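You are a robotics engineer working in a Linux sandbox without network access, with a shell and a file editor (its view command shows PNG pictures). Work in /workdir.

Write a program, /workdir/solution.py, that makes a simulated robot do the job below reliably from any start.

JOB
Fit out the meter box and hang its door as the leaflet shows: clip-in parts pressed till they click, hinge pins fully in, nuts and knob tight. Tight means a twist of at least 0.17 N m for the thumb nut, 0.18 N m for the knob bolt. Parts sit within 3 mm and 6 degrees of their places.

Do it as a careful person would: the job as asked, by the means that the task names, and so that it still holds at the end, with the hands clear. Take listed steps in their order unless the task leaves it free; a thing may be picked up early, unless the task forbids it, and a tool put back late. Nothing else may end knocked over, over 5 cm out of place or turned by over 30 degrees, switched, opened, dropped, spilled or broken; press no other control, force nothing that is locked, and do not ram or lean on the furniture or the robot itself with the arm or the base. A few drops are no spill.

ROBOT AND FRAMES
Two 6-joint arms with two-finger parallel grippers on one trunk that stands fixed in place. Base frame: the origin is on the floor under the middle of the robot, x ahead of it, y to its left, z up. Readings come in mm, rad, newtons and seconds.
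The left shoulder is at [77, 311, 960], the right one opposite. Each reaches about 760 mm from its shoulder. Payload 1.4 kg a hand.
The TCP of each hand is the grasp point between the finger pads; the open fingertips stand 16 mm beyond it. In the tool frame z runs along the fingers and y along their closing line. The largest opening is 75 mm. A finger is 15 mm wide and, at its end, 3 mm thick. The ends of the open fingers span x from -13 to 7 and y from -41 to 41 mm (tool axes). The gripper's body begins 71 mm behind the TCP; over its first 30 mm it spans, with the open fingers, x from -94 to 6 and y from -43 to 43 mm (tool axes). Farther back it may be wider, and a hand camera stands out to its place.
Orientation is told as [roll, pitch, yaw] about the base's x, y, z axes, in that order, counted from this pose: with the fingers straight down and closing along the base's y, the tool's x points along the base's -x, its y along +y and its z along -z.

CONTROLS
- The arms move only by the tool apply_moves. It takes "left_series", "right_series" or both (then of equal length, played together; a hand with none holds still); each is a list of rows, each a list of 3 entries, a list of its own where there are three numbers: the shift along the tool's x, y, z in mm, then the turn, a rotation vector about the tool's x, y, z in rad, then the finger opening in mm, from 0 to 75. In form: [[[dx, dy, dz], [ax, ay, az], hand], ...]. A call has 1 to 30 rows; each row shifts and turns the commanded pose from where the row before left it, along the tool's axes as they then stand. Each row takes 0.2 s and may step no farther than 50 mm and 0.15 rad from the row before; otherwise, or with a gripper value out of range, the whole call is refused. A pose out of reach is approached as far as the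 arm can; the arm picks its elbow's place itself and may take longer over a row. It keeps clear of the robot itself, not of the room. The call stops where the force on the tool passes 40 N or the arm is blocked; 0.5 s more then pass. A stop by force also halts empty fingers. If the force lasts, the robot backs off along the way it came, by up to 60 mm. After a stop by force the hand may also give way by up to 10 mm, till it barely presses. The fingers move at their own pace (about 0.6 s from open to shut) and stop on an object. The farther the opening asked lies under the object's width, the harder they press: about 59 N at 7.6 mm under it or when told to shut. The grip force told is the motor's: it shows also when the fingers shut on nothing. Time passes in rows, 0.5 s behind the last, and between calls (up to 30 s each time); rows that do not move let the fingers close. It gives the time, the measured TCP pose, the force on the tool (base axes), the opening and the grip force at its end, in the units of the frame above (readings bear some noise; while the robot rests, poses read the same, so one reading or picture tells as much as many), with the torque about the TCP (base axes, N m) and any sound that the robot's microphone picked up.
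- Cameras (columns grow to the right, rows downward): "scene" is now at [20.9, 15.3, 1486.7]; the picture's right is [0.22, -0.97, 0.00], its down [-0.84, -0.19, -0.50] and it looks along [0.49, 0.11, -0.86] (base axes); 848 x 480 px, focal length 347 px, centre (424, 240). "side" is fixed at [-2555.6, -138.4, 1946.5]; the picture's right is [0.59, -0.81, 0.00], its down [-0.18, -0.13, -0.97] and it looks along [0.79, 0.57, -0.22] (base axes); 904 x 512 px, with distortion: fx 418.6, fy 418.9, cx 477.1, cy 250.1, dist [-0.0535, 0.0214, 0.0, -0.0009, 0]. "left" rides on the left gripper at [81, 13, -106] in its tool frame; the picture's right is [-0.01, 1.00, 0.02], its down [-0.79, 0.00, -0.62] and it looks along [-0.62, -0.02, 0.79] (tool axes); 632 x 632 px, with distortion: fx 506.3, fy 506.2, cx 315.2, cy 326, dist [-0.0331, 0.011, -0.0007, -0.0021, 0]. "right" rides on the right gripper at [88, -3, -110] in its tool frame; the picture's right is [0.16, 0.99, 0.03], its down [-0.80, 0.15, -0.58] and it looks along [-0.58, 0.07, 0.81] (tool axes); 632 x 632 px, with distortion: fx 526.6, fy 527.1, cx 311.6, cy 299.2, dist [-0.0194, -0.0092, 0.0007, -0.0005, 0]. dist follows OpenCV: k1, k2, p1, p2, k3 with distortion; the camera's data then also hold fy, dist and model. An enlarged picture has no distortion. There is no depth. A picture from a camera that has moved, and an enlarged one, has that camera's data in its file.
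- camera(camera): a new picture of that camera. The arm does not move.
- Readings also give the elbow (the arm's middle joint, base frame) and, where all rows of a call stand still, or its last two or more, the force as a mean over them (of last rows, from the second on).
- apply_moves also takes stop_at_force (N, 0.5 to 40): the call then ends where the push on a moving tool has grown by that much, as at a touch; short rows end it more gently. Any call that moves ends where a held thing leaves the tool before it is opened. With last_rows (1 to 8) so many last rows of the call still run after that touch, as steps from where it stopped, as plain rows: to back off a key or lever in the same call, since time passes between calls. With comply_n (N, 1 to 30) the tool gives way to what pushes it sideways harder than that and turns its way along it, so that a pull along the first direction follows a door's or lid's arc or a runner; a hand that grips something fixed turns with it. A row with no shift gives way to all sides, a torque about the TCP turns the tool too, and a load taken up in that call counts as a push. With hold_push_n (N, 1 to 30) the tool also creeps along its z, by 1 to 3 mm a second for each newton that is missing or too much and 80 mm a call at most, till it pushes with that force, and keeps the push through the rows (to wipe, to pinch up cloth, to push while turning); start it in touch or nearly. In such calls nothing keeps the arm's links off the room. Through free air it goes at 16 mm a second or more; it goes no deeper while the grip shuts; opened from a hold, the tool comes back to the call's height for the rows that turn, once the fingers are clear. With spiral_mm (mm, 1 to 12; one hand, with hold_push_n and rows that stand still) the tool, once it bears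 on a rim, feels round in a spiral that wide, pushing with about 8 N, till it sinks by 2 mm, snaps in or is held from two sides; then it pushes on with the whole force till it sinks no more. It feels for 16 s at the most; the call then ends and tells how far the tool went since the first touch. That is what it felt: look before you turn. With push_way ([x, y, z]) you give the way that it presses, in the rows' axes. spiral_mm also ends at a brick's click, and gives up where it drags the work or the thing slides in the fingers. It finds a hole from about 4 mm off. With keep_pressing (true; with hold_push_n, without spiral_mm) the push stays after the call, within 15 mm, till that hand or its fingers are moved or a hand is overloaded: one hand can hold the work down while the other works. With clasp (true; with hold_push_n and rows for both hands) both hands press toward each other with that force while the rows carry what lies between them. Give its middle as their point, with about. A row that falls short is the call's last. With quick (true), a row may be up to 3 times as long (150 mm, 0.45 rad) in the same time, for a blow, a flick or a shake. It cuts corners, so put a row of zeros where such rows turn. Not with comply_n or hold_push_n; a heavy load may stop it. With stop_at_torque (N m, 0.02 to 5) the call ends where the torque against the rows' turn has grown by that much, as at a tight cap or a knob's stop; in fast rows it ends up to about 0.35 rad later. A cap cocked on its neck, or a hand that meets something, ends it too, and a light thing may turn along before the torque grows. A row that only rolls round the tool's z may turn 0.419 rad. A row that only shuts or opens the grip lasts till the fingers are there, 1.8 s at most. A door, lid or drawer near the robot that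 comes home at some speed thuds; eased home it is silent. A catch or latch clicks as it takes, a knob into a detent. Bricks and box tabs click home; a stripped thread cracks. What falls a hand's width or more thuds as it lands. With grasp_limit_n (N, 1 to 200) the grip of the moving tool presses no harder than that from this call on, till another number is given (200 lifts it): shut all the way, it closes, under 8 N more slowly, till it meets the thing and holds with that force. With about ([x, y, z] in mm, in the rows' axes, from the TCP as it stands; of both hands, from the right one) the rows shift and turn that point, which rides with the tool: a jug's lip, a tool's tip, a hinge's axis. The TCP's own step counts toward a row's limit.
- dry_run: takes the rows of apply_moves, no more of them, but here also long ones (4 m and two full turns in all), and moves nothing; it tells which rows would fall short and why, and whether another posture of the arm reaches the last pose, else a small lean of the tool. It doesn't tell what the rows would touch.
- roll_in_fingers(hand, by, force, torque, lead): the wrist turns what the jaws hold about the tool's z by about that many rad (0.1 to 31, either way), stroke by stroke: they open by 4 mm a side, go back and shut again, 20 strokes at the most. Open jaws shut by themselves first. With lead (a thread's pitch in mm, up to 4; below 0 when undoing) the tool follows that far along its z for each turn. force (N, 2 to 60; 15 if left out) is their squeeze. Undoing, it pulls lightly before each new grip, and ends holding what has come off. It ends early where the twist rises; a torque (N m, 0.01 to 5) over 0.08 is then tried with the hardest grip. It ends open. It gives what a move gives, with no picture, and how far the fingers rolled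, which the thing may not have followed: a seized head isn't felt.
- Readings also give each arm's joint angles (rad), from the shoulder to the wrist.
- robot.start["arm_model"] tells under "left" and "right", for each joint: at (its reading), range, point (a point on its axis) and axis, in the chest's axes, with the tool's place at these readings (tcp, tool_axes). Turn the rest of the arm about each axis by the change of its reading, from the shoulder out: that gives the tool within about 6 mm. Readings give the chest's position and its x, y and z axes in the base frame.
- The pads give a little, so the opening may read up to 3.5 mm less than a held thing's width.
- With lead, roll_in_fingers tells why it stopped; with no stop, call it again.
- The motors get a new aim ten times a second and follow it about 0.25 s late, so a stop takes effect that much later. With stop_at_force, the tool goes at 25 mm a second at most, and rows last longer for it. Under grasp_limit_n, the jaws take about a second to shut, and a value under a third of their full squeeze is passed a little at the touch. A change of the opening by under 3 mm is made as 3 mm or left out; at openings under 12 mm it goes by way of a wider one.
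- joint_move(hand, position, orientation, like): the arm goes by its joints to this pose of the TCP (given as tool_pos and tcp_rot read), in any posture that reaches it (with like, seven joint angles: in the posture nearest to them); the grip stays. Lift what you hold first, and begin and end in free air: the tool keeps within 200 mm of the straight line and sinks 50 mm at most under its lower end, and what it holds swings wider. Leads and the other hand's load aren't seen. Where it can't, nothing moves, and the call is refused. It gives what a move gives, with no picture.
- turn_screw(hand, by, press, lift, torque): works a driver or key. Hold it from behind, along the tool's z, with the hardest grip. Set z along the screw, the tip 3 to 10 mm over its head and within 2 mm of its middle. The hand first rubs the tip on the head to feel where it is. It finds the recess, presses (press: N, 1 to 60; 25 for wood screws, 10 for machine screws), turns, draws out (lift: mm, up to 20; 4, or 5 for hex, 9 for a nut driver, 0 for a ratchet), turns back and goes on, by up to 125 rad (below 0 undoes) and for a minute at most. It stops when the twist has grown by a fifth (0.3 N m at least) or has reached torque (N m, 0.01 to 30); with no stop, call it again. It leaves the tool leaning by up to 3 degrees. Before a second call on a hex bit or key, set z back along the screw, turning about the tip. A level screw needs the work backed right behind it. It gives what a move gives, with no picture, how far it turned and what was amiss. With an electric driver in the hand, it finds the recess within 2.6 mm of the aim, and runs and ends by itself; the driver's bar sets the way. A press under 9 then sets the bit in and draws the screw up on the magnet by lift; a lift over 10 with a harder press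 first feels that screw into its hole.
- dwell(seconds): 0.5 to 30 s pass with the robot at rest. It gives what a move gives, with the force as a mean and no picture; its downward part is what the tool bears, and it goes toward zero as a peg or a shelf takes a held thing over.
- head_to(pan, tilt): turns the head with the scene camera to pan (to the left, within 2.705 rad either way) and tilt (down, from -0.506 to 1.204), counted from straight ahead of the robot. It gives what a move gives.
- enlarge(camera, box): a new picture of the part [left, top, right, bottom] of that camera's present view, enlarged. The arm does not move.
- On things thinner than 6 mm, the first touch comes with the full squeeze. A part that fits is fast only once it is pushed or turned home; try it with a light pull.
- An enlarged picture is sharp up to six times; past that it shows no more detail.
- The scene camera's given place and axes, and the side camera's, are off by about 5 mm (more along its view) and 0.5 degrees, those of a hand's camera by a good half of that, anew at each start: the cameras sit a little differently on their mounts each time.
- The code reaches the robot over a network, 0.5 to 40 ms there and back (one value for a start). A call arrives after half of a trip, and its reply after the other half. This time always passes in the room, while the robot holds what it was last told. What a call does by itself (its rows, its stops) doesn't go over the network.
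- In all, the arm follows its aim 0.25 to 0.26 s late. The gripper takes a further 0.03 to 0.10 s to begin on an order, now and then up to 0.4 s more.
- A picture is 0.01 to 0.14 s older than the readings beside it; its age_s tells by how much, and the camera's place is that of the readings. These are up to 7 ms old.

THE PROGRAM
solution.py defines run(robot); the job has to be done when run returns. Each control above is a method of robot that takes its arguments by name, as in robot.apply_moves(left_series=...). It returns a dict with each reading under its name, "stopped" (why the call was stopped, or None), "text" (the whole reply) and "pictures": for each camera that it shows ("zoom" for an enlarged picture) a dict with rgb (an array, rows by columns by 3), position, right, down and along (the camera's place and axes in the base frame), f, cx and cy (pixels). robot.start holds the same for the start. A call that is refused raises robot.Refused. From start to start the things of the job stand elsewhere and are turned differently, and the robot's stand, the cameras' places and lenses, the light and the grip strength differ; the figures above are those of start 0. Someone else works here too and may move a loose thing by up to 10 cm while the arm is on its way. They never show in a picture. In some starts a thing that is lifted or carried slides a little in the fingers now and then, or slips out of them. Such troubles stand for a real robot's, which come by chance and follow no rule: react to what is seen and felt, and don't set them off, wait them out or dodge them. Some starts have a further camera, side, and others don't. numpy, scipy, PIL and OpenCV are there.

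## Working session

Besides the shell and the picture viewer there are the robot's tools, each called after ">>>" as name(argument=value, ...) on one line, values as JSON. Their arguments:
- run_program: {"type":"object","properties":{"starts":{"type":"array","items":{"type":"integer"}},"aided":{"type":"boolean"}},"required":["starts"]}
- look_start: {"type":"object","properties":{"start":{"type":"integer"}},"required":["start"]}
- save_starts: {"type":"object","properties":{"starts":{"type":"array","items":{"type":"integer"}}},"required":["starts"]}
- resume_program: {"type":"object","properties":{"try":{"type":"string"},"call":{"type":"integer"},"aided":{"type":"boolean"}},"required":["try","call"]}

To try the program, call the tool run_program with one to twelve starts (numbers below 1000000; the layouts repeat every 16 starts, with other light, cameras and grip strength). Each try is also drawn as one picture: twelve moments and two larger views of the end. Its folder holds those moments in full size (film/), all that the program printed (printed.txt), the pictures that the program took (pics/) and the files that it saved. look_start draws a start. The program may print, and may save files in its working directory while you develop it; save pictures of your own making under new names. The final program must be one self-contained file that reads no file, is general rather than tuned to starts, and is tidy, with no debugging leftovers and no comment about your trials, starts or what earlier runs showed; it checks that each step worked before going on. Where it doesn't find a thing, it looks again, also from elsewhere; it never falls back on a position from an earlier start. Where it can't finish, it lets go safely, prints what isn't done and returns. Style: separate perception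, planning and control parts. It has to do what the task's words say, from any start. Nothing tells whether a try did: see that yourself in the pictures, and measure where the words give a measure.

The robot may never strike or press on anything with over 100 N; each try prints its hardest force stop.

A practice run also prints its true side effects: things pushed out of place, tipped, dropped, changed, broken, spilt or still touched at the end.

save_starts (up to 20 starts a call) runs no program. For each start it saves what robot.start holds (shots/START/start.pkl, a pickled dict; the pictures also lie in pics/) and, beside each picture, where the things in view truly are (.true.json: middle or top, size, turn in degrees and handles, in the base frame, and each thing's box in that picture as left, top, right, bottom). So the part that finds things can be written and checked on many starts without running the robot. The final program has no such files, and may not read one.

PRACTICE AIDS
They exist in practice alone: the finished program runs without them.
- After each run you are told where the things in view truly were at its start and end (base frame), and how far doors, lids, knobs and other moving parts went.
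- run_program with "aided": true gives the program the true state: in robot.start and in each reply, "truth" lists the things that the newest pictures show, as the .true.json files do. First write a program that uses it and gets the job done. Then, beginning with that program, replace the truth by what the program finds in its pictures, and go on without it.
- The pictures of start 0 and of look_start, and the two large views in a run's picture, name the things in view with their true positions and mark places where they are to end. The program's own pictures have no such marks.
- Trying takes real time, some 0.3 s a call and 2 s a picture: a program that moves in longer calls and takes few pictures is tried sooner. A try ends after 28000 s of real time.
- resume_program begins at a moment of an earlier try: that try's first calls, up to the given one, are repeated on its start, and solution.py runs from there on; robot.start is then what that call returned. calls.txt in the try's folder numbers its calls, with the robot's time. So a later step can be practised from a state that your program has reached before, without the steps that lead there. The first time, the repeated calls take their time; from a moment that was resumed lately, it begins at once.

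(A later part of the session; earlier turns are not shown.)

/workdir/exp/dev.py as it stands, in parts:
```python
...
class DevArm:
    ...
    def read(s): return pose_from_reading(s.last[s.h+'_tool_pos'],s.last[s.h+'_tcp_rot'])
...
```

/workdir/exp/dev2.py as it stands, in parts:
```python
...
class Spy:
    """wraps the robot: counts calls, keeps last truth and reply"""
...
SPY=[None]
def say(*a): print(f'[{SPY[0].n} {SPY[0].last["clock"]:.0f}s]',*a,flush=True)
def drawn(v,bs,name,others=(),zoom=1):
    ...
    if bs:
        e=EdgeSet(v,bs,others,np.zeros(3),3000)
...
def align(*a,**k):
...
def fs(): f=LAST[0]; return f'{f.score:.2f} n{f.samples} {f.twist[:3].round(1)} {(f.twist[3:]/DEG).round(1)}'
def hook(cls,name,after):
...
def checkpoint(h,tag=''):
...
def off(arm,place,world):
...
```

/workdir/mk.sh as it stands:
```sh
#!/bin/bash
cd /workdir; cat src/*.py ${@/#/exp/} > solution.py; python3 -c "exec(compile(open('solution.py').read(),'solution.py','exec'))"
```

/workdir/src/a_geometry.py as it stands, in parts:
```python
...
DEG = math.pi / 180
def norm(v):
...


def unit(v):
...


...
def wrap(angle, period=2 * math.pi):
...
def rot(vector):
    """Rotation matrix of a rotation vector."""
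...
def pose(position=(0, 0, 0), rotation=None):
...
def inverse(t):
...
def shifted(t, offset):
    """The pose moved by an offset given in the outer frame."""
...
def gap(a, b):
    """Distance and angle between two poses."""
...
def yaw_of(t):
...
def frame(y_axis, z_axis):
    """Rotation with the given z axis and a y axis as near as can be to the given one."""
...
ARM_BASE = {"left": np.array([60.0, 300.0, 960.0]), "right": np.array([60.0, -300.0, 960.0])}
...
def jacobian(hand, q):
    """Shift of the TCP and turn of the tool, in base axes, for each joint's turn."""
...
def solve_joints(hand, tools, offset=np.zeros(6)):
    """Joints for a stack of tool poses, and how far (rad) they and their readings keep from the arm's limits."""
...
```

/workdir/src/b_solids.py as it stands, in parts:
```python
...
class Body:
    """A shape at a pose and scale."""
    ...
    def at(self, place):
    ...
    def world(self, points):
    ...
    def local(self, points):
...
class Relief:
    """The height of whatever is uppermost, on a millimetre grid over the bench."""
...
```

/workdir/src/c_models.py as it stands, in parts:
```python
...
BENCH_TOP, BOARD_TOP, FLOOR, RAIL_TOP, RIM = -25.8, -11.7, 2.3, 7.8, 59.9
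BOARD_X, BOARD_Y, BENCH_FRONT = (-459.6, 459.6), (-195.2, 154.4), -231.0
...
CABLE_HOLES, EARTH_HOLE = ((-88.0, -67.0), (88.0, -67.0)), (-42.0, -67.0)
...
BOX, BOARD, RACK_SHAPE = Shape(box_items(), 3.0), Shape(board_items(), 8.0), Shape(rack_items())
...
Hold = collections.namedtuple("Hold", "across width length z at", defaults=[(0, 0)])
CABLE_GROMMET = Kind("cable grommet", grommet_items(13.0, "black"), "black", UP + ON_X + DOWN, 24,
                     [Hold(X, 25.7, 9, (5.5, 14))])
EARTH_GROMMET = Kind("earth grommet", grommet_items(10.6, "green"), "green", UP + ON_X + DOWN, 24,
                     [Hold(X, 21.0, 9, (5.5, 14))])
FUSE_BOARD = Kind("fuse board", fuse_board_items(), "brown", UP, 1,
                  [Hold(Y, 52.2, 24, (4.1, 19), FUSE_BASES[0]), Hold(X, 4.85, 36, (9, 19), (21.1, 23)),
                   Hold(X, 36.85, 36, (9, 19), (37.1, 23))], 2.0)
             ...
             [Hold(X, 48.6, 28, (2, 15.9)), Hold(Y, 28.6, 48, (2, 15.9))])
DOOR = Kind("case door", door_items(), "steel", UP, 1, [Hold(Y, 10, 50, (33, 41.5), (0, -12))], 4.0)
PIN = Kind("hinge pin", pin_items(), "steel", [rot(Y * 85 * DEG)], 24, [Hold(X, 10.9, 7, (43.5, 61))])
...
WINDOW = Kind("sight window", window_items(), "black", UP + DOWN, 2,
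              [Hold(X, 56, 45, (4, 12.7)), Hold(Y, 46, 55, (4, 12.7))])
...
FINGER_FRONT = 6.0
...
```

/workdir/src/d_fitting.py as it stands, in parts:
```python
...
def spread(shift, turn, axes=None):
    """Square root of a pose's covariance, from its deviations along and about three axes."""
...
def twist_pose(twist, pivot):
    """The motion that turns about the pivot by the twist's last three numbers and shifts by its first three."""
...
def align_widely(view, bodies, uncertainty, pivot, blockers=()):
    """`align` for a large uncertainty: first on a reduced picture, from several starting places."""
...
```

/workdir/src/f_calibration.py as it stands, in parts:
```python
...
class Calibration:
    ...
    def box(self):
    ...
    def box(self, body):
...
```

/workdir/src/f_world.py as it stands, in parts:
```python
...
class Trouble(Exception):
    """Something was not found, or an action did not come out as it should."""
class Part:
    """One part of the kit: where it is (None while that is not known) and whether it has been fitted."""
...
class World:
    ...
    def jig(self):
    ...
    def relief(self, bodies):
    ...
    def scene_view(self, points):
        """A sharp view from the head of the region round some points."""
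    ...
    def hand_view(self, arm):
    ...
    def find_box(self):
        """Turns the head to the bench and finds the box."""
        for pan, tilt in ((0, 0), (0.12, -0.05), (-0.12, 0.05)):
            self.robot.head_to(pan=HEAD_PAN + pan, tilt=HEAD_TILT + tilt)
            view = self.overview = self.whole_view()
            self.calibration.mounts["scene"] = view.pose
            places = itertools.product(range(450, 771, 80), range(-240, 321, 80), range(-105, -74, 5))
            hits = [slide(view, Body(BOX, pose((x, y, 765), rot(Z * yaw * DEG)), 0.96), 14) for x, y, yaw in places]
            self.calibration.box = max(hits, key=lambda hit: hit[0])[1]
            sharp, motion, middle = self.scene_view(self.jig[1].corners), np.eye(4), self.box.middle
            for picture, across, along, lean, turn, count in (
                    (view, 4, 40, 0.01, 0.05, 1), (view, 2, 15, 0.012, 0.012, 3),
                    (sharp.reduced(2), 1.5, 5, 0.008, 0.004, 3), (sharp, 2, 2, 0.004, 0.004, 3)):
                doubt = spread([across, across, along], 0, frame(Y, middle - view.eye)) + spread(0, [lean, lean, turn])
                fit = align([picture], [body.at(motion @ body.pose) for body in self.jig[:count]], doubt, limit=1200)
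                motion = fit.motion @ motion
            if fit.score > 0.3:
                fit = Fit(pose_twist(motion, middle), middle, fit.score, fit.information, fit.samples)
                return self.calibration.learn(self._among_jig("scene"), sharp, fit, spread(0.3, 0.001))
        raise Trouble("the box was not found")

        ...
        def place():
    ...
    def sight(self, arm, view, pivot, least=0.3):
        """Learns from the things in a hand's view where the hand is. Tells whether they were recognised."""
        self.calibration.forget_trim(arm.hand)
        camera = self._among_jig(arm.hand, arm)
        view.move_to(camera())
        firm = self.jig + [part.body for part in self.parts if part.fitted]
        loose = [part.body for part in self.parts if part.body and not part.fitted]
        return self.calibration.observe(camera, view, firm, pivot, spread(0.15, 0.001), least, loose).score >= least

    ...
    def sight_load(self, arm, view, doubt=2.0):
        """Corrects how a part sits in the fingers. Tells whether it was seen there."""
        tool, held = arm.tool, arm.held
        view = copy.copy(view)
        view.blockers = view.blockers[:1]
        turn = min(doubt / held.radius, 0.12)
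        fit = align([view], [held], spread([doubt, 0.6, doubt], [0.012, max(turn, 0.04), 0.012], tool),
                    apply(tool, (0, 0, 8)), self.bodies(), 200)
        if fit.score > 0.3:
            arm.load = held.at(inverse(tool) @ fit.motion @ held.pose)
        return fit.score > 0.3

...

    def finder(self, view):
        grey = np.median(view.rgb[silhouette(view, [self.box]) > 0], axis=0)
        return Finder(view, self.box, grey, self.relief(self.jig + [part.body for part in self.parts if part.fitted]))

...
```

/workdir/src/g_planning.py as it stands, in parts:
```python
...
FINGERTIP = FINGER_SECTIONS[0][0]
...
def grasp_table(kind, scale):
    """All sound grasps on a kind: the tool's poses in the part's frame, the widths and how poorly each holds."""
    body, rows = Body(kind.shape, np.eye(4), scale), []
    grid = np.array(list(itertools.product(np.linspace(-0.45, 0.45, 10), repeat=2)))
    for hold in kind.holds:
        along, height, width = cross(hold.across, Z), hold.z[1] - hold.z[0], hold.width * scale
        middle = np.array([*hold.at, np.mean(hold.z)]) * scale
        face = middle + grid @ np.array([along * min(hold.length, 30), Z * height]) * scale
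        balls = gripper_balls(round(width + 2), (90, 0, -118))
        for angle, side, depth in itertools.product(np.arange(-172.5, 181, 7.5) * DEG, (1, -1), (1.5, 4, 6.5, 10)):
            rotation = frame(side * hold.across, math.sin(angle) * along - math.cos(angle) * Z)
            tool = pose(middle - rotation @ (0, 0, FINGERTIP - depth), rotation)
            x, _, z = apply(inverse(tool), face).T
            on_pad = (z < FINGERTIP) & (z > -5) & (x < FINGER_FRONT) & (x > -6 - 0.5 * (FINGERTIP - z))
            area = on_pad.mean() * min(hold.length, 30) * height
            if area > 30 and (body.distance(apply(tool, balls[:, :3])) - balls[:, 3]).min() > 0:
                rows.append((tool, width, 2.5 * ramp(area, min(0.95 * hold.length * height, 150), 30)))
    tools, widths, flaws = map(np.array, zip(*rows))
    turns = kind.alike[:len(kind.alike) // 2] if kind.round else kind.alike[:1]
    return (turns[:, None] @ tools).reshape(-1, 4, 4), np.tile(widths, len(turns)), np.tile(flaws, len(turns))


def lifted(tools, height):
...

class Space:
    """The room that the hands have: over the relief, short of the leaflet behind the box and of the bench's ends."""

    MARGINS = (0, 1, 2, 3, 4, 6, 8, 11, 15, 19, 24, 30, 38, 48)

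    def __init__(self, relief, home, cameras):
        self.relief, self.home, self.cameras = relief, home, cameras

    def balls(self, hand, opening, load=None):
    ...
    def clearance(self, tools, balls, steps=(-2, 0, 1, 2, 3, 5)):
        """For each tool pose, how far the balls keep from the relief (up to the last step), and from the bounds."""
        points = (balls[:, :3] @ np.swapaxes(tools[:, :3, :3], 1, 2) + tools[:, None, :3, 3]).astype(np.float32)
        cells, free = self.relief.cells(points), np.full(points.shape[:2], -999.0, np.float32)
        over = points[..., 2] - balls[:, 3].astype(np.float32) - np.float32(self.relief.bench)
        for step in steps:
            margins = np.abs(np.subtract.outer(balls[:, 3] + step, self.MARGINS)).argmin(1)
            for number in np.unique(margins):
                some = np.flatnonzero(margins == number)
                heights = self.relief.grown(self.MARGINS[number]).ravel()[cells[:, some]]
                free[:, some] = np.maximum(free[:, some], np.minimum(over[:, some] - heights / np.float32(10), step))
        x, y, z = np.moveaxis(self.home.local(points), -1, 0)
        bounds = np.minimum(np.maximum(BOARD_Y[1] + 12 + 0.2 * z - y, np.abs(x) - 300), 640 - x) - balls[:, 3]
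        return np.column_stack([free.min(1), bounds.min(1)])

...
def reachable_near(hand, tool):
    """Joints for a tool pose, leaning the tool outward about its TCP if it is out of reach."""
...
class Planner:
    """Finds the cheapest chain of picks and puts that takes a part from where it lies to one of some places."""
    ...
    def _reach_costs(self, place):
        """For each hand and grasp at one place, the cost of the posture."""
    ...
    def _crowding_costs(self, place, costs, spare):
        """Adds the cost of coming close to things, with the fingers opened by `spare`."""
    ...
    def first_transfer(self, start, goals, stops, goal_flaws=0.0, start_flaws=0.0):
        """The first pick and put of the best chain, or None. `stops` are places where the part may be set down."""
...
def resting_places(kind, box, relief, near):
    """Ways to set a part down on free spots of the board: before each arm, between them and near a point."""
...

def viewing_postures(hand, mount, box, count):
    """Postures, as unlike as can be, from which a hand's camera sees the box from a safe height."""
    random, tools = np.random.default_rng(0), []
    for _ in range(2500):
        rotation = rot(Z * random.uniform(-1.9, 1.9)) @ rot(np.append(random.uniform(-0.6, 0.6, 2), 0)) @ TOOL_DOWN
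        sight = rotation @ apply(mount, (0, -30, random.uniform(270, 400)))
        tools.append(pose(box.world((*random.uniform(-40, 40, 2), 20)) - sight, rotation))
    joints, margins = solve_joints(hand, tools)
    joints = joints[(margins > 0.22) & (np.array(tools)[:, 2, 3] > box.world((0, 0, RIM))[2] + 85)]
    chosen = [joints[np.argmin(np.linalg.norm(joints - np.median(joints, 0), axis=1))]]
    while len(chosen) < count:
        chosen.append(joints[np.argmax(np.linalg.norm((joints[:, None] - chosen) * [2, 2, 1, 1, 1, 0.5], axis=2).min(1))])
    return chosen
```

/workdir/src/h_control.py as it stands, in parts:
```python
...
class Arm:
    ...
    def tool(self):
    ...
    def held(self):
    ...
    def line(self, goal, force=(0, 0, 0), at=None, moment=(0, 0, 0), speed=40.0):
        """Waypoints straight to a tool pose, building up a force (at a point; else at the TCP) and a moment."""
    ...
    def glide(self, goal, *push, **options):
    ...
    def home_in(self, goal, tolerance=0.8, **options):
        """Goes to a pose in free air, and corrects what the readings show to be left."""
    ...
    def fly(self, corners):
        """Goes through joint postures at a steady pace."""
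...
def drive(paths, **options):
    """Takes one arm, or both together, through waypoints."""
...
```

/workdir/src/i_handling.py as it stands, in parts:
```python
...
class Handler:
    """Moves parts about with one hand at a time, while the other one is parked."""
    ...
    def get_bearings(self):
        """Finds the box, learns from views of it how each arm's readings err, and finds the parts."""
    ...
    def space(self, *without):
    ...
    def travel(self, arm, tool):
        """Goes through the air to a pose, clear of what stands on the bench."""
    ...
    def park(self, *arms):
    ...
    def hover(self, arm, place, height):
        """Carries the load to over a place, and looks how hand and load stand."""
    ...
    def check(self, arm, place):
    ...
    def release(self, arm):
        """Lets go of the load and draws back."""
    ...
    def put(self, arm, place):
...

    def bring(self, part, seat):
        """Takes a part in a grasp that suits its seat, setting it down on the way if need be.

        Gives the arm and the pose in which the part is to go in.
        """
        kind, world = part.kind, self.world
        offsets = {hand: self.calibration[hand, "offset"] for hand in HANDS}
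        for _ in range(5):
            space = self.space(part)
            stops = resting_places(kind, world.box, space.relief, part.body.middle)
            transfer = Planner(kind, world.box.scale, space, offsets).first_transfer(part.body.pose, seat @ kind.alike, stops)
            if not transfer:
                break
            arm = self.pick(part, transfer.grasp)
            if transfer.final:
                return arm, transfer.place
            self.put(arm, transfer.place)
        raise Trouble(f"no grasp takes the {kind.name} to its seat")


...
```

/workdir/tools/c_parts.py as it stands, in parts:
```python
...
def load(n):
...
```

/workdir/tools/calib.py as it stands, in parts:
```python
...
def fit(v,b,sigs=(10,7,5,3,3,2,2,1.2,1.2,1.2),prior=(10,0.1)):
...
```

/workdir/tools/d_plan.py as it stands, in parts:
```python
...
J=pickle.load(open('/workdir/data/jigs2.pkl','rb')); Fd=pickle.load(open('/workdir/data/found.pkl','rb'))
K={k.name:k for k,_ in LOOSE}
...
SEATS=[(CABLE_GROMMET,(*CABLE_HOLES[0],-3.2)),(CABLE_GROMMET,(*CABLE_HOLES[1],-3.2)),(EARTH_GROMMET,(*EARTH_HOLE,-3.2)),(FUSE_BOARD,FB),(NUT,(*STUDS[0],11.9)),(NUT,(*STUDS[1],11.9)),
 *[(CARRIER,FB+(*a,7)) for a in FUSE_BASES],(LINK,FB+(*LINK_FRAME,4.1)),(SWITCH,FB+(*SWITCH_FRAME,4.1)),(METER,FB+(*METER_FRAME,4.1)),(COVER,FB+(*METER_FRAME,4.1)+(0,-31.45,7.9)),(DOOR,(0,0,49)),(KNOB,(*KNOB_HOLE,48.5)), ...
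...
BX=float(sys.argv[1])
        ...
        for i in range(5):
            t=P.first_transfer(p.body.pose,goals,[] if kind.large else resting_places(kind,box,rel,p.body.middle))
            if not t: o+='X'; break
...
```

View /tmp/s.jpg

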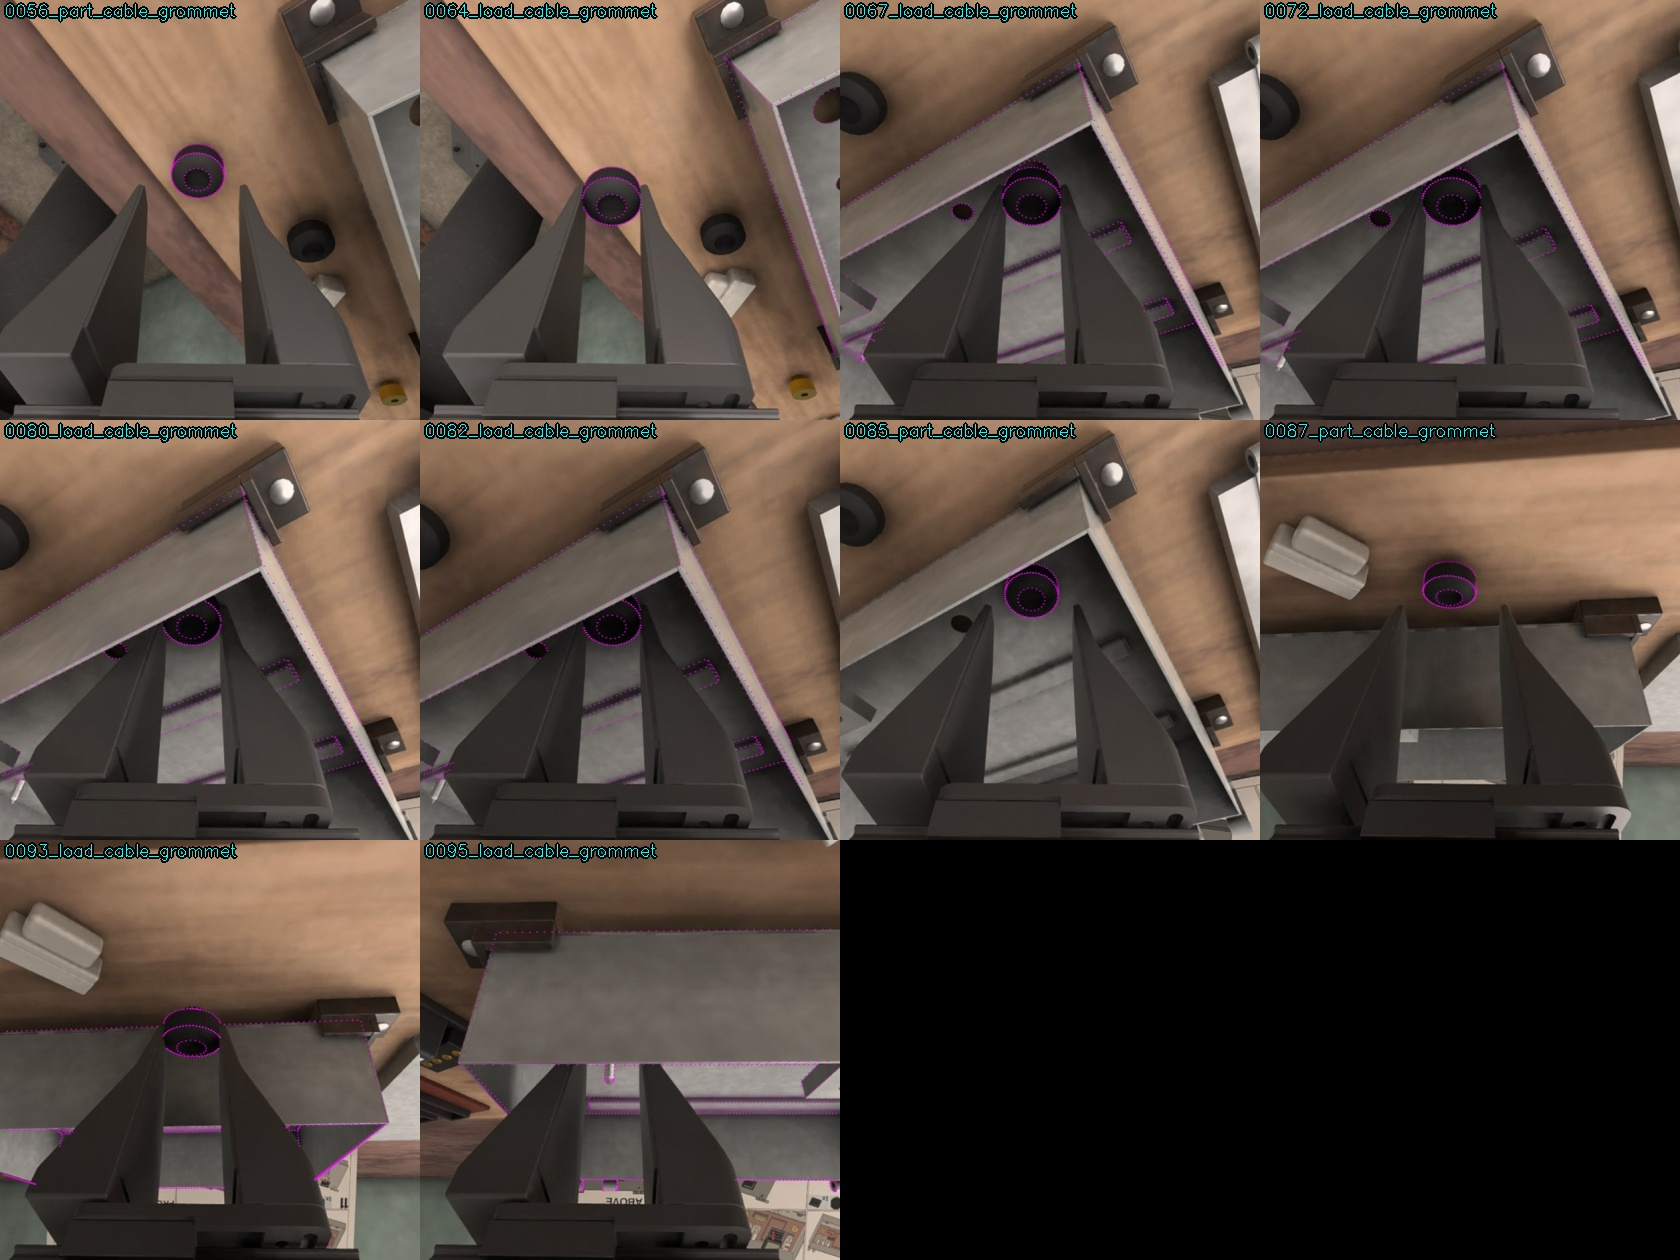

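```bash
cd /workdir/tools && export OMP_NUM_THREADS=1 && cat > d_plan2.py <<'E'
exec(open('d_plan.py').read().split('for n in [int')[0])
for kind in (FUSE_BOARD,DOOR,WINDOW):
  print(kind.name)
  for n in range(16):
    T,s,_=J[n]; home=Body(BOX,T,s); M=pose(-T[:3,1]*np.clip(T[0,3]-BX,0,120)); T=M@T; box=Body(BOX,T,s); jig=[Body(x,T,s) for x in(BOX,BOARD,RACK_SHAPE)]
    parts=[Part(K[k],Body(K[k].shape,M@p,s)) for k,p in Fd[n]]; p=next(p for p in parts if p.kind is kind); seat=box.place(pose(dict(SEATS)[kind]))
    B=jig+[q.body for q in parts if q is not p]+([Body(DOOR.shape,box.place(pose((0,0,49))),s)] if kind is WINDOW else [])
    P=Planner(kind,s,Space(Relief(box.world((0,0,BENCH_TOP))[2],B),home,cams),offs); o=f'{n:2d} box{T[:2,3].round()} at{p.body.pose[:2,3].round()} yaw{wrap(yaw_of(p.body.pose)-yaw_of(T))/DEG:5.0f} '
    for pl in [p.body.pose,*(seat@kind.alike)]:
        c=P._reach_costs(pl); a=np.isfinite(c).sum(1); c=P._crowding_costs(pl,c,6); o+=f' {a}>{np.isfinite(c).sum(1)}'
    print(o)
  print(len(P.tools),np.unique(P.widths,return_counts=True))
E
python3 d_plan2.py 520
```

```text
fuse board
 0 box[520.  73.] at[ 629. -260.] yaw   24  [ 0 24]>[ 0 22] [37 25]>[12  0]
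 1 box[521. -74.] at[ 558. -388.] yaw -178  [  0 102]>[ 0 83] [12 61]>[ 0 18]
 2 box[520. 102.] at[ 599. -178.] yaw   -2  [ 0 32]>[ 0 28] [44 20]>[12  0]
 3 box[532. 132.] at[ 574. -139.] yaw -177  [22 64]>[ 2 50] [33 10]>[12  0]
 4 box[520. -26.] at[ 625. -379.] yaw -166  [ 0 73]>[ 0 54] [17 51]>[ 0 12]
 5 box[520. 104.] at[ 657. -163.] yaw  -12  [ 0 20]>[ 0 16] [44 18]>[12  0]
 6 box[538.  47.] at[ 659. -335.] yaw -122  [ 0 49]>[ 0 34] [26 25]>[6 0]
 7 box[520.  -8.] at[ 558. -318.] yaw -178  [  0 100]>[ 0 86] [19 43]>[0 9]
 8 box[520. 129.] at[ 586. -250.] yaw  -40  [ 0 59]>[ 0 45] [47 17]>[15  0]
 9 box[520. 141.] at[ 598. -136.] yaw  171  [15 53]>[ 3 39] [53 11]>[18  0]
10 box[544.  73.] at[ 628. -202.] yaw  169  [ 0 43]>[ 0 24] [29 16]>[6 0]
11 box[520. 164.] at[623. -89.] yaw  169  [19 32]>[ 0 14] [56  5]>[20  0]
12 box[520. 176.] at[ 614. -100.] yaw  180  [19 36]>[ 5 28] [56  2]>[20  0]
13 box[522. 149.] at[ 613. -177.] yaw  172  [ 5 50]>[ 0 38] [52 11]>[18  0]
14 box[544. -26.] at[ 587. -399.] yaw    8  [ 0 32]>[ 0 24] [14 41]>[0 6]
15 box[520.  69.] at[ 612. -368.] yaw   36  [ 0 27]>[ 0 25] [33 28]>[9 0]
185 (array([ 4.84, 36.81, 52.14]), array([62, 62, 61]))
case door
 0 box[520.  73.] at[555. 371.] yaw -180  [64  0]>[64  0] [55 19]>[48 13]
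 1 box[521. -74.] at[584. 220.] yaw  174  [0 0]>[0 0] [19 35]>[13 29]
 2 box[520. 102.] at[536. 401.] yaw  178  [80  0]>[76  0] [62 18]>[54 11]
 3 box[532. 132.] at[587. 425.] yaw -174  [0 0]>[0 0] [69 15]>[62  8]
 4 box[520. -26.] at[555. 290.] yaw -178  [68  0]>[68  0] [22 40]>[15 33]
 5 box[520. 104.] at[529. 400.] yaw   -4  [91  0]>[81  0] [55 11]>[48  4]
 6 box[538.  47.] at[565. 339.] yaw  171  [64  0]>[59  0] [50 20]>[43 15]
 7 box[520.  -8.] at[584. 270.] yaw  180  [0 0]>[0 0] [43 32]>[36 25]
 8 box[520. 129.] at[554. 495.] yaw -178  [43  0]>[40  0] [69 11]>[62  4]
 9 box[520. 141.] at[551. 421.] yaw  179  [69  0]>[47  0] [75 15]>[69  9]
10 box[544.  73.] at[556. 372.] yaw -180  [65  0]>[65  0] [48 16]>[41  9]
11 box[520. 164.] at[521. 453.] yaw -178  [80  0]>[67  0] [71  9]>[63  3]
12 box[520. 176.] at[542. 448.] yaw -176  [62  0]>[43  0] [77 11]>[70  5]
13 box[522. 149.] at[560. 435.] yaw  179  [58  0]>[39  0] [74 14]>[67  7]
14 box[544. -26.] at[578. 296.] yaw   -1  [79  0]>[79  0] [19 24]>[13 18]
15 box[520.  69.] at[567. 369.] yaw  179  [52  0]>[50  0] [53 17]>[48 12]
114 (array([9.99]), array([114]))
sight window
 0 box[520.  73.] at[397. 286.] yaw  135  [143  21]>[40  3] [107  36]>[3 0] [107  36]>[3 0]
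 1 box[521. -74.] at[381.  99.] yaw  128  [168 142]>[53 26] [40 60]>[0 0] [40 60]>[0 0]
 2 box[520. 102.] at[330. 290.] yaw  171  [172  24]>[59  2] [119  28]>[5 0] [119  28]>[5 0]
 3 box[532. 132.] at[392. 360.] yaw  147  [135  10]>[44  0] [36 17]>[1 0] [36 17]>[1 0]
 4 box[520. -26.] at[377. 426.] yaw  107  [177   0]>[77  0] [68 55]>[0 0] [68 55]>[0 0]
 5 box[520. 104.] at[329. 553.] yaw -126  [162   0]>[92  0] [117  25]>[6 0] [117  25]>[6 0]
 6 box[538.  47.] at[377. 159.] yaw   96  [165  72]>[33 14] [84 32]>[0 0] [84 32]>[0 0]
 7 box[520.  -8.] at[339. 172.] yaw   91  [174 108]>[34 38] [72 52]>[0 0] [72 52]>[0 0]
 8 box[520. 129.] at[341. 353.] yaw  118  [177   1]>[68  0] [105  23]>[5 0] [105  23]>[5 0]
 9 box[520. 141.] at[368. 273.] yaw  158  [176  24]>[33  0] [119  20]>[7 0] [119  20]>[7 0]
10 box[544.  73.] at[394. 286.] yaw -153  [165  20]>[47  2] [94 28]>[2 0] [94 28]>[2 0]
11 box[520. 164.] at[378.  58.] yaw -164  [155 142]>[28 13] [128   9]>[8 0] [128   9]>[8 0]
12 box[520. 176.] at[332. 343.] yaw -119  [174  20]>[51  2] [120   6]>[8 0] [120   6]>[8 0]
13 box[522. 149.] at[355. 349.] yaw -163  [171   1]>[59  0] [95 16]>[5 0] [95 16]>[5 0]
14 box[544. -26.] at[381.  43.] yaw  156  [172 155]>[32 39] [44 44]>[0 0] [44 44]>[0 0]
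15 box[520.  69.] at[369. 249.] yaw   89  [176  36]>[40  0] [101  36]>[2 0] [101  36]>[2 0]
768 (array([45.95, 55.94]), array([384, 384]))
```

```bash
cd /workdir && python3 - <<'E'
p='src/g_planning.py'; s=open(p).read()
s=s.replace("(1, -1), (1.5, 4, 6.5, 10))","(1, -1), (0, 2, 4, 6.5, 10))").replace("if area > 30 and","if area > 25 and").replace("150), 30)))","150), 25)))")
s=s.replace('''def viewing_postures(''','''def wide_resting_places(kind, box, home, relief):
    """Ways to lay the fuse board or the door down so that it lies firm: on the board, or across the box's rim."""
    corners = kind.shape.pieces[0].corners[:4] * box.scale
    outline = np.vstack([np.linspace(a, b, int(norm(b - a) / 3)) for a, b in zip(corners, np.roll(corners, -1, 0))])
    inside = np.vstack([outline[::4] * share for share in np.linspace(0.1, 1, 10)])
    spots = np.array(list(itertools.product(range(350, 651, 30), range(-450, 541, 30), [0])))
    places = []
    for yaw, level in itertools.product(np.arange(0, 180, 15) * DEG + yaw_of(box.pose), (BOARD_TOP, RIM)):
        turn, height = rot(Z * yaw), box.world((0, 0, level))[2]
        tops = relief.height(spots[:, None] + inside @ turn.T, 8).max(1)
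        for spot in spots[np.abs(tops - height) < 1]:
            rim = spot + outline @ turn.T
            feet = rim[relief.height(rim, 1) > height - 1, :2].astype(np.float32)
            if len(feet) > 2 and cv2.pointPolygonTest(cv2.convexHull(feet), spot[:2].tolist(), True) > 22:
                if room_behind(home, rim + height * Z).min() > 5:
                    places += [pose(spot + height * Z, turn @ rot(Z * half)) for half in (0, math.pi)]
    return places


def viewing_postures(''')
s=s.replace('''class Space:''','''def room_behind(home, points):
    """How far points keep from the leaflet that stands behind the box, and from the wall at the bench's end."""
    x, y, z = np.moveaxis(home.local(points), -1, 0)
    return np.minimum(np.maximum(BOARD_Y[1] + 12 + 0.2 * z - y, np.abs(x) - 300), 640 - x)


class Space:''')
s=s.replace('''        x, y, z = np.moveaxis(self.home.local(points), -1, 0)
        bounds = np.minimum(np.maximum(BOARD_Y[1] + 12 + 0.2 * z - y, np.abs(x) - 300), 640 - x) - balls[:, 3]
        return np.column_stack([free.min(1), bounds.min(1)])''','''        return np.column_stack([free.min(1), (room_behind(self.home, points) - balls[:, 3]).min(1)])''')
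open(p,'w').write(s)
p='src/c_models.py'; s=open(p).read()
s=s.replace('''UP, 1, [Hold(Y, 10, 50, (33, 41.5), (0, -12))], 4.0)''','''UP, 1,
            [Hold(Y, 10, 50, (33, 41.5), (0, -12)), Hold(X, 68, 10, (20, 41), (0, -12))], 4.0)''')
open(p,'w').write(s)
p='src/i_handling.py'; s=open(p).read()
s=s.replace('''            stops = resting_places(kind, world.box, space.relief, part.body.middle)
''','''            stops = (wide_resting_places(kind, world.box, world.home, space.relief) if kind.large
                     else resting_places(kind, world.box, space.relief, part.body.middle))
''')
open(p,'w').write(s)
p='src/f_world.py'; s=open(p).read()
s=s.replace('''        if fit.score > 0.3:
            arm.load = held.at(inverse(tool) @ fit.motion @ held.pose)
        return fit.score > 0.3''','''        if fit.score > 0.3 and fit.samples > 40:
            arm.load = held.at(inverse(tool) @ fit.motion @ held.pose)
        return fit.score > 0.3 or fit.samples <= 40''').replace("Tells whether it was seen there.","Tells whether the view, as far as it shows the part, agrees.")
open(p,'w').write(s)
p='tools/d_plan.py'; s=open(p).read()
s=s.replace("[] if kind.large else","wide_resting_places(kind,box,home,rel) if kind.large else")
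open(p,'w').write(s)
E
cd tools; export OMP_NUM_THREADS=1; (timeout 550 python3 d_plan.py 520 0 1 2 3 4 5 6 7 > /tmp/a.txt 2>&1 &  timeout 550 python3 d_plan.py 520 8 9 10 11 12 13 14 15 >/tmp/b.txt 2>&1; wait); cat /tmp/a.txt /tmp/b.txt; python3 d_plan.py 600 0
```

```text
 0 y  73 gr:L0>0 gr:L7>8 gr:L0>0 bo:R38>38L30>30 nu:L23>23 nu:L23>23 ca:R0>0R30>60 ca:R30>60 ca:R49>38R30>30 li:R30>30 sw:R8>8R38>52L23>23 me:R0>0L30>30 co:R45>45 do:L23>23 bo:L0>0 wi:L23>23 8s
 1 y -74 gr:R8>8 gr:R0>0 gr:R7>8 bo:R0>0R23>23 nu:R22>23 nu:R23>23 ca:R0>0R38>52 ca:R30>60 ca:R0>0R30>60R15>15 li:R8>8 sw:R38>38 me:R30>30 co:R30>30 do:L30>30R15>15 bo:L23>23 wi:R37>38 8s
 2 y 102 gr:L35>8 gr:R54>38L0>0 gr:L0>0 bo:R30>30L23>23 nu:L23>23 nu:L21>23 ca:R0>0R30>60 ca:R30>60 ca:R38>38 li:R30>30 sw:R52>38L15>15 me:L38>38 co:R45>45 do:L15>15 bo:L0>0 wi:L15>15 8s
 3 y 132 gr:L0>0 gr:L7>8 gr:L0>0 bo:R23>23L23>23 nu:L15>15 nu:L15>15 ca:R0>0R30>60 ca:R30>60 ca:L30>30R30>60L30>30 li:L7>8 sw:R0>0L30>30 me:L23>23 co:L30>30 do:L23>23L8>8 bo:L0>0 wi:L23>23 7s
 4 y -26 gr:L42>0 gr:R37>52R0>0 gr:L0>0 bo:R15>15R30>30 nu:L15>15 nu:R8>8 ca:R0>0R38>52 ca:R32>0R38>52 ca:R23>23 li:R15>15 sw:R0>0R38>52L30>30 me:R30>30 co:R30>30 do:L30>30 bo:L15>15 wi:L37>38 8s
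 5 y 104 gr:L0>0 gr:L0>0 gr:L47>0 bo:R38>38L23>23 nu:L0>0 nu:L25>38 ca:L45>45L30>30 ca:L45>45 ca:R38>38 li:R30>30 sw:R0>0L30>30 me:R15>15L45>45 co:R45>45 do:L15>15 bo:L0>0 wi:L17>15 7s
 6 y  47 gr:L0>0 gr:R7>8 gr:L0>0 bo:R30>30L30>30 nu:R45>45 nu:R15>15R38>52 ca:R8>8R30>60 ca:R45>45R38>38 ca:R53>45R30>30 li:R30>30 sw:R45>45L23>23 me:L38>38 co:R45>45 do:L30>30 bo:L0>0 wi:L30>30 7s
 7 y  -8 gr:L0>0 gr:R0>0 gr:L0>0 bo:R0>0R30>30 nu:L15>15 nu:R8>8 ca:R0>0R30>60 ca:R0>0R30>60 ca:R14>45R23>23 li:R15>15 sw:R52>38L23>23 me:R30>30 co:R39>30 do:L23>23R23>23 bo:L0>0 wi:L36>30 7s
 8 y 129 gr:L0>0 gr:L0>0 gr:L48>0 bo:R15>15L23>23 nu:L7>8 nu:L15>15 ca:R30>60 ca:L30>30 ca:L30>30 li:L30>30 sw:R36>52L38>38 me:L37>38 co:L38>38 do:L23>23 bo:L0>0 wi:L15>15 6s
 9 y 141 gr:L0>0 gr:L0>0 gr:L7>8 bo:R23>23L23>23 nu:L8>8 nu:X ca:L30>60L23>23 ca:L30>60L23>23 ca:R0>0R38>52L30>30 li:R45>45 sw:R7>8R38>52L15>15 me:L15>15 co:R15>15L23>23 do:L8>8 bo:L0>0 wi:L15>15 9s
10 y  73 gr:L22>23 gr:L22>23 gr:X bo:R22>23L30>30 nu:L7>8 nu:L30>30R38>52 ca:R0>0R30>60L38>38 ca:R33>52L38>38 ca:R38>38 li:R30>30 sw:R0>0L23>23 me:R0>0L38>38 co:R45>45 do:L30>30 bo:L0>0 wi:L30>30 8s
11 y 164 gr:L0>0 gr:L22>23L38>52L0>0 gr:L0>0 bo:R30>30L23>23 nu:L7>8 nu:L23>23 ca:L47>45L23>23 ca:R45>45L23>23 ca:L23>23 li:R19>52L0>0 sw:R8>8R38>52L15>15 me:L23>23 co:R0>0L30>30 do:L8>8 bo:L0>0 wi:L22>23 9s
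12 y 176 gr:L0>0 gr:L0>0 gr:L0>0 bo:R30>30L23>23 nu:L17>15 nu:L7>8 ca:R0>0R30>60L23>23 ca:R30>60L23>23 ca:R0>0R30>60L30>30 li:L30>30 sw:R8>8R38>52L15>15 me:L37>38 co:R0>0L30>30 do:L7>8 bo:L0>0 wi:L15>15 9s
13 y 149 gr:L0>0 gr:L22>23 gr:L0>0 bo:R23>23L23>23 nu:L45>45 nu:L15>15 ca:R45>45L23>23 ca:R23>23R30>60 ca:R0>0R30>60L30>30 li:R45>45 sw:R7>8R38>52L23>23 me:L7>8 co:R0>0L30>30 do:L15>15 bo:L0>0 wi:L15>15 9s
14 y -26 gr:L0>0 gr:R15>15 gr:L30>30 bo:R30>30 nu:L30>30 nu:R30>30 ca:R7>8R30>60 ca:R7>8R38>53 ca:R30>60R30>30 li:R23>23 sw:R37>52L30>30 me:R8>8R38>38 co:R30>30 do:L38>38 bo:L15>15 wi:L37>38 7s
15 y  69 gr:L0>0 gr:L7>8 gr:L0>0 bo:R38>38L30>30 nu:L45>45 nu:L30>30 ca:R45>45L30>30 ca:R23>23R38>53 ca:R30>60R30>30 li:R30>30 sw:R52>38L30>30 me:L45>45 co:R45>45 do:L23>23 bo:L0>0 wi:L23>23 8s
 0 y  74 gr:L0>0 gr:L22>23 gr:L0>0 bo:X nu:L23>23 nu:L30>30 ca:R0>0R30>60L38>38 ca:L45>45L38>38 ca:R49>38R38>38 li:R37>38 sw:R8>8R38>52L30>30 me:R0>0L38>38 co:R45>45 do:L23>23L30>30 bo:L0>0 wi:L30>30 8s
```

```bash
cd /workdir && python3 - <<'E'
p='src/f_world.py'; s=open(p).read()
s=s.replace('''    def finder(self, view):''','''    def move_jig(self, motion):
        """Notes that the board has slid, with all that is on it."""
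        self.calibration.box = self.box.at(motion @ self.box.pose)
        for part in self.parts:
            part.body = part.body and part.body.at(motion @ part.body.pose)

    def track_jig(self, doubt=3.0):
        """Finds from the head how far the board has slid. Gives the view."""
        view = self.scene_view(self.jig[1].corners if doubt > 5 else self.box.corners)
        firm, loose = self._firm_and_loose()
        level = spread([doubt, doubt, 0], [0, 0, doubt / 250])
        fit = align_widely(view, firm, level, self.box.middle, loose) if doubt > 5 else None
        if fit and fit.score > 0.25:
            self.move_jig(twist_pose(fit.twist * [1, 1, 0, 0, 0, 1], fit.pivot))
            (firm, loose), level = self._firm_and_loose(), level * 2 / doubt
        fit = align([view], firm, level, self.box.middle, loose, limit=1200)
        if fit.score < 0.25:
            raise Trouble("the box is not seen where it should be")
        self.move_jig(fit.motion)
        return view

    def _firm_and_loose(self):
        return (self.jig + [part.body for part in self.parts if part.body and part.fitted],
                [part.body for part in self.parts if part.body and not part.fitted])

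    def finder(self, view):''')
s=s.replace('''        firm = self.jig + [part.body for part in self.parts if part.fitted]
        loose = [part.body for part in self.parts if part.body and not part.fitted]
''','''        firm, loose = self._firm_and_loose()
''')
open(p,'w').write(s)
p='src/i_handling.py'; s=open(p).read()
s=s.replace('''    def bring(self, part, seat):
        """Takes a part in a grasp that suits its seat, setting it down on the way if need be.

        Gives the arm and the pose in which the part is to go in.
        """''','''    def bring(self, part, goals):
        """Takes a part in a grasp that suits one of some places, setting it down on the way if need be.

        Gives the arm and that place.
        """''').replace("first_transfer(part.body.pose, seat @ kind.alike, stops)","first_transfer(part.body.pose, goals, stops)")
s=s.replace('''        raise Trouble(f"no grasp takes the {kind.name} to its seat")
''','''        raise Trouble(f"no grasp takes the {kind.name} to its place")

    def strays(self):
        """The small parts that are not wholly on the board."""
        top = self.world.box.world((0, 0, BOARD_TOP))[2]
        return [part for part in self.world.parts
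                if part.body and not part.kind.large and part.body.corners[:, 2].min() < top - 4]

    def put_on_board(self, part):
        places = resting_places(part.kind, self.world.box, self.space(part).relief, part.body.middle)
        self.put(*self.bring(part, [place for place in places if place[2, 2] > 0.9]))

    def slide_jig(self, distance):
        """Slides the box on its board back (or, below zero, to the front), with both hands on its front wall."""
        box, way, touches = self.world.box, math.copysign(1, distance) * self.world.box.pose[:3, 1], {}
        for side, arm in zip((-1, 1), self.arms.values()):
            arm.opening = 0.0
            touches[arm] = wall_pose(arm.hand, box, side * 85, distance, self.calibration[arm.hand, "offset"])
            self.travel(arm, shifted(touches[arm], 35 * Z - 8 * way))
            self.world.sight(arm, self.world.hand_view(arm), touches[arm][:3, 3])
            arm.glide(shifted(touches[arm], -7 * way))
        gone, force = 0.0, 3.0
        try:
            while gone < abs(distance) - 5 and force < 24:
                ahead = min(gone + 8, abs(distance))
                drive({arm: arm.line(shifted(touch, ahead * way), force * way, speed=15) for arm, touch in touches.items()})
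                step = np.mean([(arm.tool - touch)[:3, 3] @ way for arm, touch in touches.items()]) - 0.2 * force - gone
                gone, force = max(gone + step, 0), force + np.clip(0.2 * (ahead - gone - step), -1.5, 1.5)
        finally:
            drive({arm: arm.line(shifted(touch, (gone - 8) * way)) for arm, touch in touches.items()})
            self.world.move_jig(pose(gone * way))
            for arm in touches:
                arm.fly([arm.target, reachable_near(arm.hand, lifted(arm.tool, 40))])
            self.park()
            self.world.track_jig(10.0)
''')
open(p,'w').write(s)
p='src/g_planning.py'; s=open(p).read()
s=s.replace('''def viewing_postures(''','''def wall_pose(hand, box, x, distance, offset):
    """A pose in which the shut fingers hook behind the box's front wall, or (to go back) point at its face."""
    if distance < 0:
        spot, finger, leans = box.world((x, -100.4, RIM)), (FINGER_FRONT, 0, -9), np.arange(0.1, 0.9, 0.03)
        outward = unit((spot - ARM_BASE[hand]) * [1, 1, 0])
    else:
        spot, finger, leans = box.world((x, -102, 30)), (-6, 0, FINGERTIP), np.arange(0.9, 1.1, 0.03)
        outward = unit(unit((spot - ARM_BASE[hand]) * [1, 1, 0]) + 2 * box.pose[:3, 1])
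    turns = [frame(-box.pose[:3, 0], math.sin(lean) * outward - math.cos(lean) * Z) for lean in leans]
    tools = [pose(spot - turn @ finger, turn) for turn in turns]
    margins = np.min([solve_joints(hand, [shifted(tool, shift) for tool in tools], offset)[1]
                      for shift in (0 * Z, 20 * Z, distance * box.pose[:3, 1])], 0)
    return tools[np.argmax(np.minimum(margins, 0.14) - 0.01 * leans)]


def viewing_postures(''')
open(p,'w').write(s)
E
cat >> exp/dev2.py <<'E'
hook(World,'track_jig',lambda s,r,*a,**k:(say('   jig',fs(),s.calibration['box']),drawn(r,s._firm_and_loose()[0],'jig')))
def _hi(s,goal,tolerance=0.8,**o):
    s.glide(goal,**o); E=[(s.tool-goal)[:3,3].round(1)]
    for _ in range(3):
        if gap(s.tool, goal)[0] > tolerance:
            s.target = s.joints; s.glide(goal, speed=5.0); E.append((s.tool-goal)[:3,3].round(1))
    say('   home',*E)
Arm.home_in=_hi
def note(): return ' | '.join(l for l in SPY[0].last['text'].split('\n') if not l.startswith(('clock','left','right','chest','head')))
E
cat > exp/e7.py <<'E'
FB=np.array([0,27.5,7.8])
def run(robot):
    robot=SPY[0]=Spy(robot); h=Handler(robot); w=h.world; h.get_bearings()
    for p in h.strays(): h.put_on_board(p)
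    d0=drive
    def d1(paths,**k):
        d0(paths,**k)
        if len(paths)>1: say('pull',[(a.tool[:3,3].round(1),np.linalg.lstsq(jacobian(a.hand,a.joints).T,a.torques,rcond=None)[0][0].round(1)) for a in paths])
    globals()['drive']=d1; h.park(); h.slide_jig(-min(w.box.pose[0,3]-520,120)); globals()['drive']=d0; checkpoint(h)
    for k,(kind,at) in enumerate([(CABLE_GROMMET,(*CABLE_HOLES[0],-3.2)),(CABLE_GROMMET,(*CABLE_HOLES[1],-3.2)),(EARTH_GROMMET,(*EARTH_HOLE,-3.2)),(FUSE_BOARD,FB)]):
        p=next(p for p in w.parts if p.kind is kind and not p.fitted)
        arm,place=h.bring(p,w.box.place(pose(at))@kind.alike); h.hover(arm,place,25); h.place=place; checkpoint(h,kind.name)
        if kind is FUSE_BOARD: return
        T=place@inverse(arm.load.pose); arm.home_in(lifted(T,9)); h.check(arm,place); T=place@inverse(arm.load.pose)
        arm.glide(lifted(T,4),speed=10); say(off(arm,place,w))
        for F in (4,8,14,20,27):
            arm.glide(lifted(T,2),-F*Z,place[:3,3]); say(F,off(arm,place,w),note())
        arm.glide(T); h.release(arm); p.body=p.body.at(place); p.fitted=True
E
./mk.sh dev2.py e7.py
```

```text
(no output)
```

>>> run_program(starts=[0])

```text
start 0: the program ran to its end; ended at 390 s after 219 calls; force stops 0; side effects: meter board is still touched; picture: runs/015_start0/film.png
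truly, at the start (base frame, mm): fuse board middle [674.0, -261.0, 766.0], turned -65.0 degrees; case door middle [596.0, 370.0, 777.0], turned 91.0 degrees; hinge pin middle [406.0, 432.0, 778.0], turned 88.0 degrees; hinge pin middle [451.0, 433.0, 778.0], turned 88.0 degrees; cable grommet middle [404.0, 174.0, 765.0], turned 21.0 degrees; cable grommet middle [435.0, 106.0, 765.0], turned -2.0 degrees; earth grommet middle [362.0, 326.0, 751.0], turned 11.0 degrees; thumb nut middle [435.0, -105.0, 765.0], turned -48.0 degrees; thumb nut middle [365.0, -47.0, 750.0], turned -156.0 degrees; fuse carrier middle [415.0, 53.0, 764.0], turned 134.0 degrees; fuse carrier middle [418.0, -298.0, 764.0], turned 118.0 degrees; fuse carrier middle [450.0, -220.0, 764.0], turned 36.0 degrees; neutral link middle [390.0, -278.0, 766.0], turned 59.0 degrees; main switch middle [485.0, -316.0, 766.0], turned -151.0 degrees; electric meter middle [533.0, -130.0, 773.0], turned 119.0 degrees; terminal cover middle [519.0, -252.0, 765.0], turned -75.0 degrees
truly, at the end (base frame, mm): fuse board middle [549.0, 73.0, 807.0], turned -90.0 degrees; case door middle [559.0, 370.0, 777.0], turned 90.0 degrees; hinge pin middle [369.0, 433.0, 778.0], turned 178.0 degrees; hinge pin middle [414.0, 433.0, 778.0], turned 178.0 degrees; cable grommet middle [461.0, 155.0, 773.0], turned 111.0 degrees; cable grommet middle [461.0, -11.0, 773.0], turned 174.0 degrees; earth grommet middle [461.0, 112.0, 774.0], turned 55.0 degrees; thumb nut middle [393.0, -104.0, 765.0], turned -49.0 degrees; thumb nut middle [381.0, 222.0, 765.0], turned -159.0 degrees; fuse carrier middle [375.0, 54.0, 764.0], turned 133.0 degrees; fuse carrier middle [375.0, -298.0, 764.0], turned 118.0 degrees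; fuse carrier middle [408.0, -219.0, 764.0], turned 36.0 degrees; neutral link middle [347.0, -277.0, 766.0], turned 59.0 degrees; main switch middle [442.0, -316.0, 766.0], turned -152.0 degrees; electric meter middle [492.0, -130.0, 773.0], turned 119.0 degrees; terminal cover middle [477.0, -252.0, 765.0], turned -75.0 degrees
.2
[150 269s]    sight 0.57 n500 [-1.9 -1.9  0.4] [-0.   0.  -0.2]
[150 269s]    load 0.68 n143 [ 0.2  0.1 -0.1] [-0.2  0.4  0. ] w 23.0
[150 269s] CHECKPOINT cable grommet
[154 275s]    home [-3.2 -1.2 -1.9] [ 0.1 -2.1  3.3] [-2.   0.3 -0.1] [ 0.4 -1.3 -2.8]
[155 275s]    sight 0.58 n372 [-0.6  0.2 -0. ] [ 0.1 -0.1 -0. ]
[155 275s]    load 0.64 n143 [-0.1 -0.1  0.3] [ 0.2 -0.1  0.1] w 23.0
[156 277s] [ 1.1 -0.2  3.8] [ 0.2 -0.3  0. ]
[157 278s] 4 [ 0.2 -0.6  1.2] [-0.3 -0.1 -0.1] 
[158 279s] 8 [ 0.6 -0.9  1. ] [-0.2 -0.1 -0. ] 
[159 280s] 14 [-0.6 -0.9 -0.2] [ 0.  -0.  -0.2] 
[160 281s] 20 [-1.5 -1.1 -3.3] [-0.4  0.3  0.5] heard: snap
[161 282s] 27 [-1.6 -1.  -3.5] [-0.1  0.4  0.3] 
[166 294s]    sight 0.64 n392 [-0.8  1.2  0.3] [ 0.2  0.1 -0.1]
[166 294s]    part earth grommet 0.83 n130 [0.4 0.1 1.2] [-0.   0.4 -0.4]
[169 298s]    home [-1.9 -0.8 -0.3] [ 0.7 -1.  -1.4] [ 0.2 -0.6 -0.1]
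[172 301s]    load 0.53 n93 [ 0.3 -0.4 -1.7] [-0.   0.5 -0. ] w 17.8
[174 306s]    sight 0.58 n500 [-1.1 -0.3 -0.2] [ 0.1  0.1 -0.2]
[174 306s]    load 0.66 n93 [ 0.3  0.1 -0.4] [ 0.2 -0.1  0. ] w 17.8
[174 306s] CHECKPOINT earth grommet
[178 311s]    home [-0.2 -1.3 -0.1] [-0.9 -0.2 -0.2] [-0.8 -0.2 -0.2] [-0.8 -0.2 -0.2]
[179 311s]    sight 0.58 n500 [-0.7  0.3  0. ] [0.1 0.1 0.1]
[179 311s]    load 0.71 n68 [-0.1 -0.   0.1] [ 0.1 -0.6 -0. ] w 18.8
[180 313s] [1.2 1.3 3.7] [ 0.2 -0.3 -0.1]
[181 314s] 4 [-0.8 -0.   0.2] [0.1 0.2 0.4] 
[182 315s] 8 [-0.5 -0.3 -0.2] [ 0.1  0.1 -0. ] 
[183 316s] 14 [-1.4 -0.1 -1.3] [-0.1  0.2  0. ] 
[184 317s] 20 [-0.8 -0.3 -1.5] [0.1 0.3 0.4] 
[185 318s] 27 [-1.1 -0.6 -2.8] [0.1 0.4 0.1] 
[192 337s]    sight 0.84 n13 [-0.1 -0.2 -0.2] [-0.2  0.   0.1]
[192 337s]    part fuse board 0.69 n500 [ 4.7 -0.2 -1.9] [-0.1 -0.1  0.5]
[197 346s]    home [1.  0.8 4.9] [ 1.5 -1.2  5.2] [ 2.4 -0.4  5.1] [ 2.9 -0.7  5. ]
[200 349s]    load 0.69 n500 [ 1.2  0.5 -0.7] [ 0.3  0.1 -0. ] w 3.5
[202 355s]    sight 0.60 n218 [ 2.  -1.6  0.4] [-0.1 -0.2 -0.3]
[202 355s]    load 0.69 n500 [-0. -0.  0.] [0.1 0.  0.1] w 3.5
[209 373s]    sight 0.56 n268 [ 0.1 -0.9  0.3] [-0.1 -0.1 -0. ]
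[209 373s]    part fuse board 0.71 n500 [1.5 1.  0.8] [ 0.1 -0.1  0.1]
[214 383s]    home [-2.1 -1.7  5.7] [-2.1 -1.7  5.7] [-2.  -1.7  5.7] [-2.1 -1.7  5.5]
[217 386s]    load 0.68 n500 [2.6 0.5 0.5] [ 0.2 -0.1  0. ] w 3.5
[219 390s]    sight 0.63 n213 [0.7 0.9 0.2] [-0.2 -0.   0.3]
[219 390s]    load 0.69 n500 [ 0.  -0.1 -0. ] [ 0.1 -0.1 -0.1] w 3.5
[219 390s] CHECKPOINT fuse board
```

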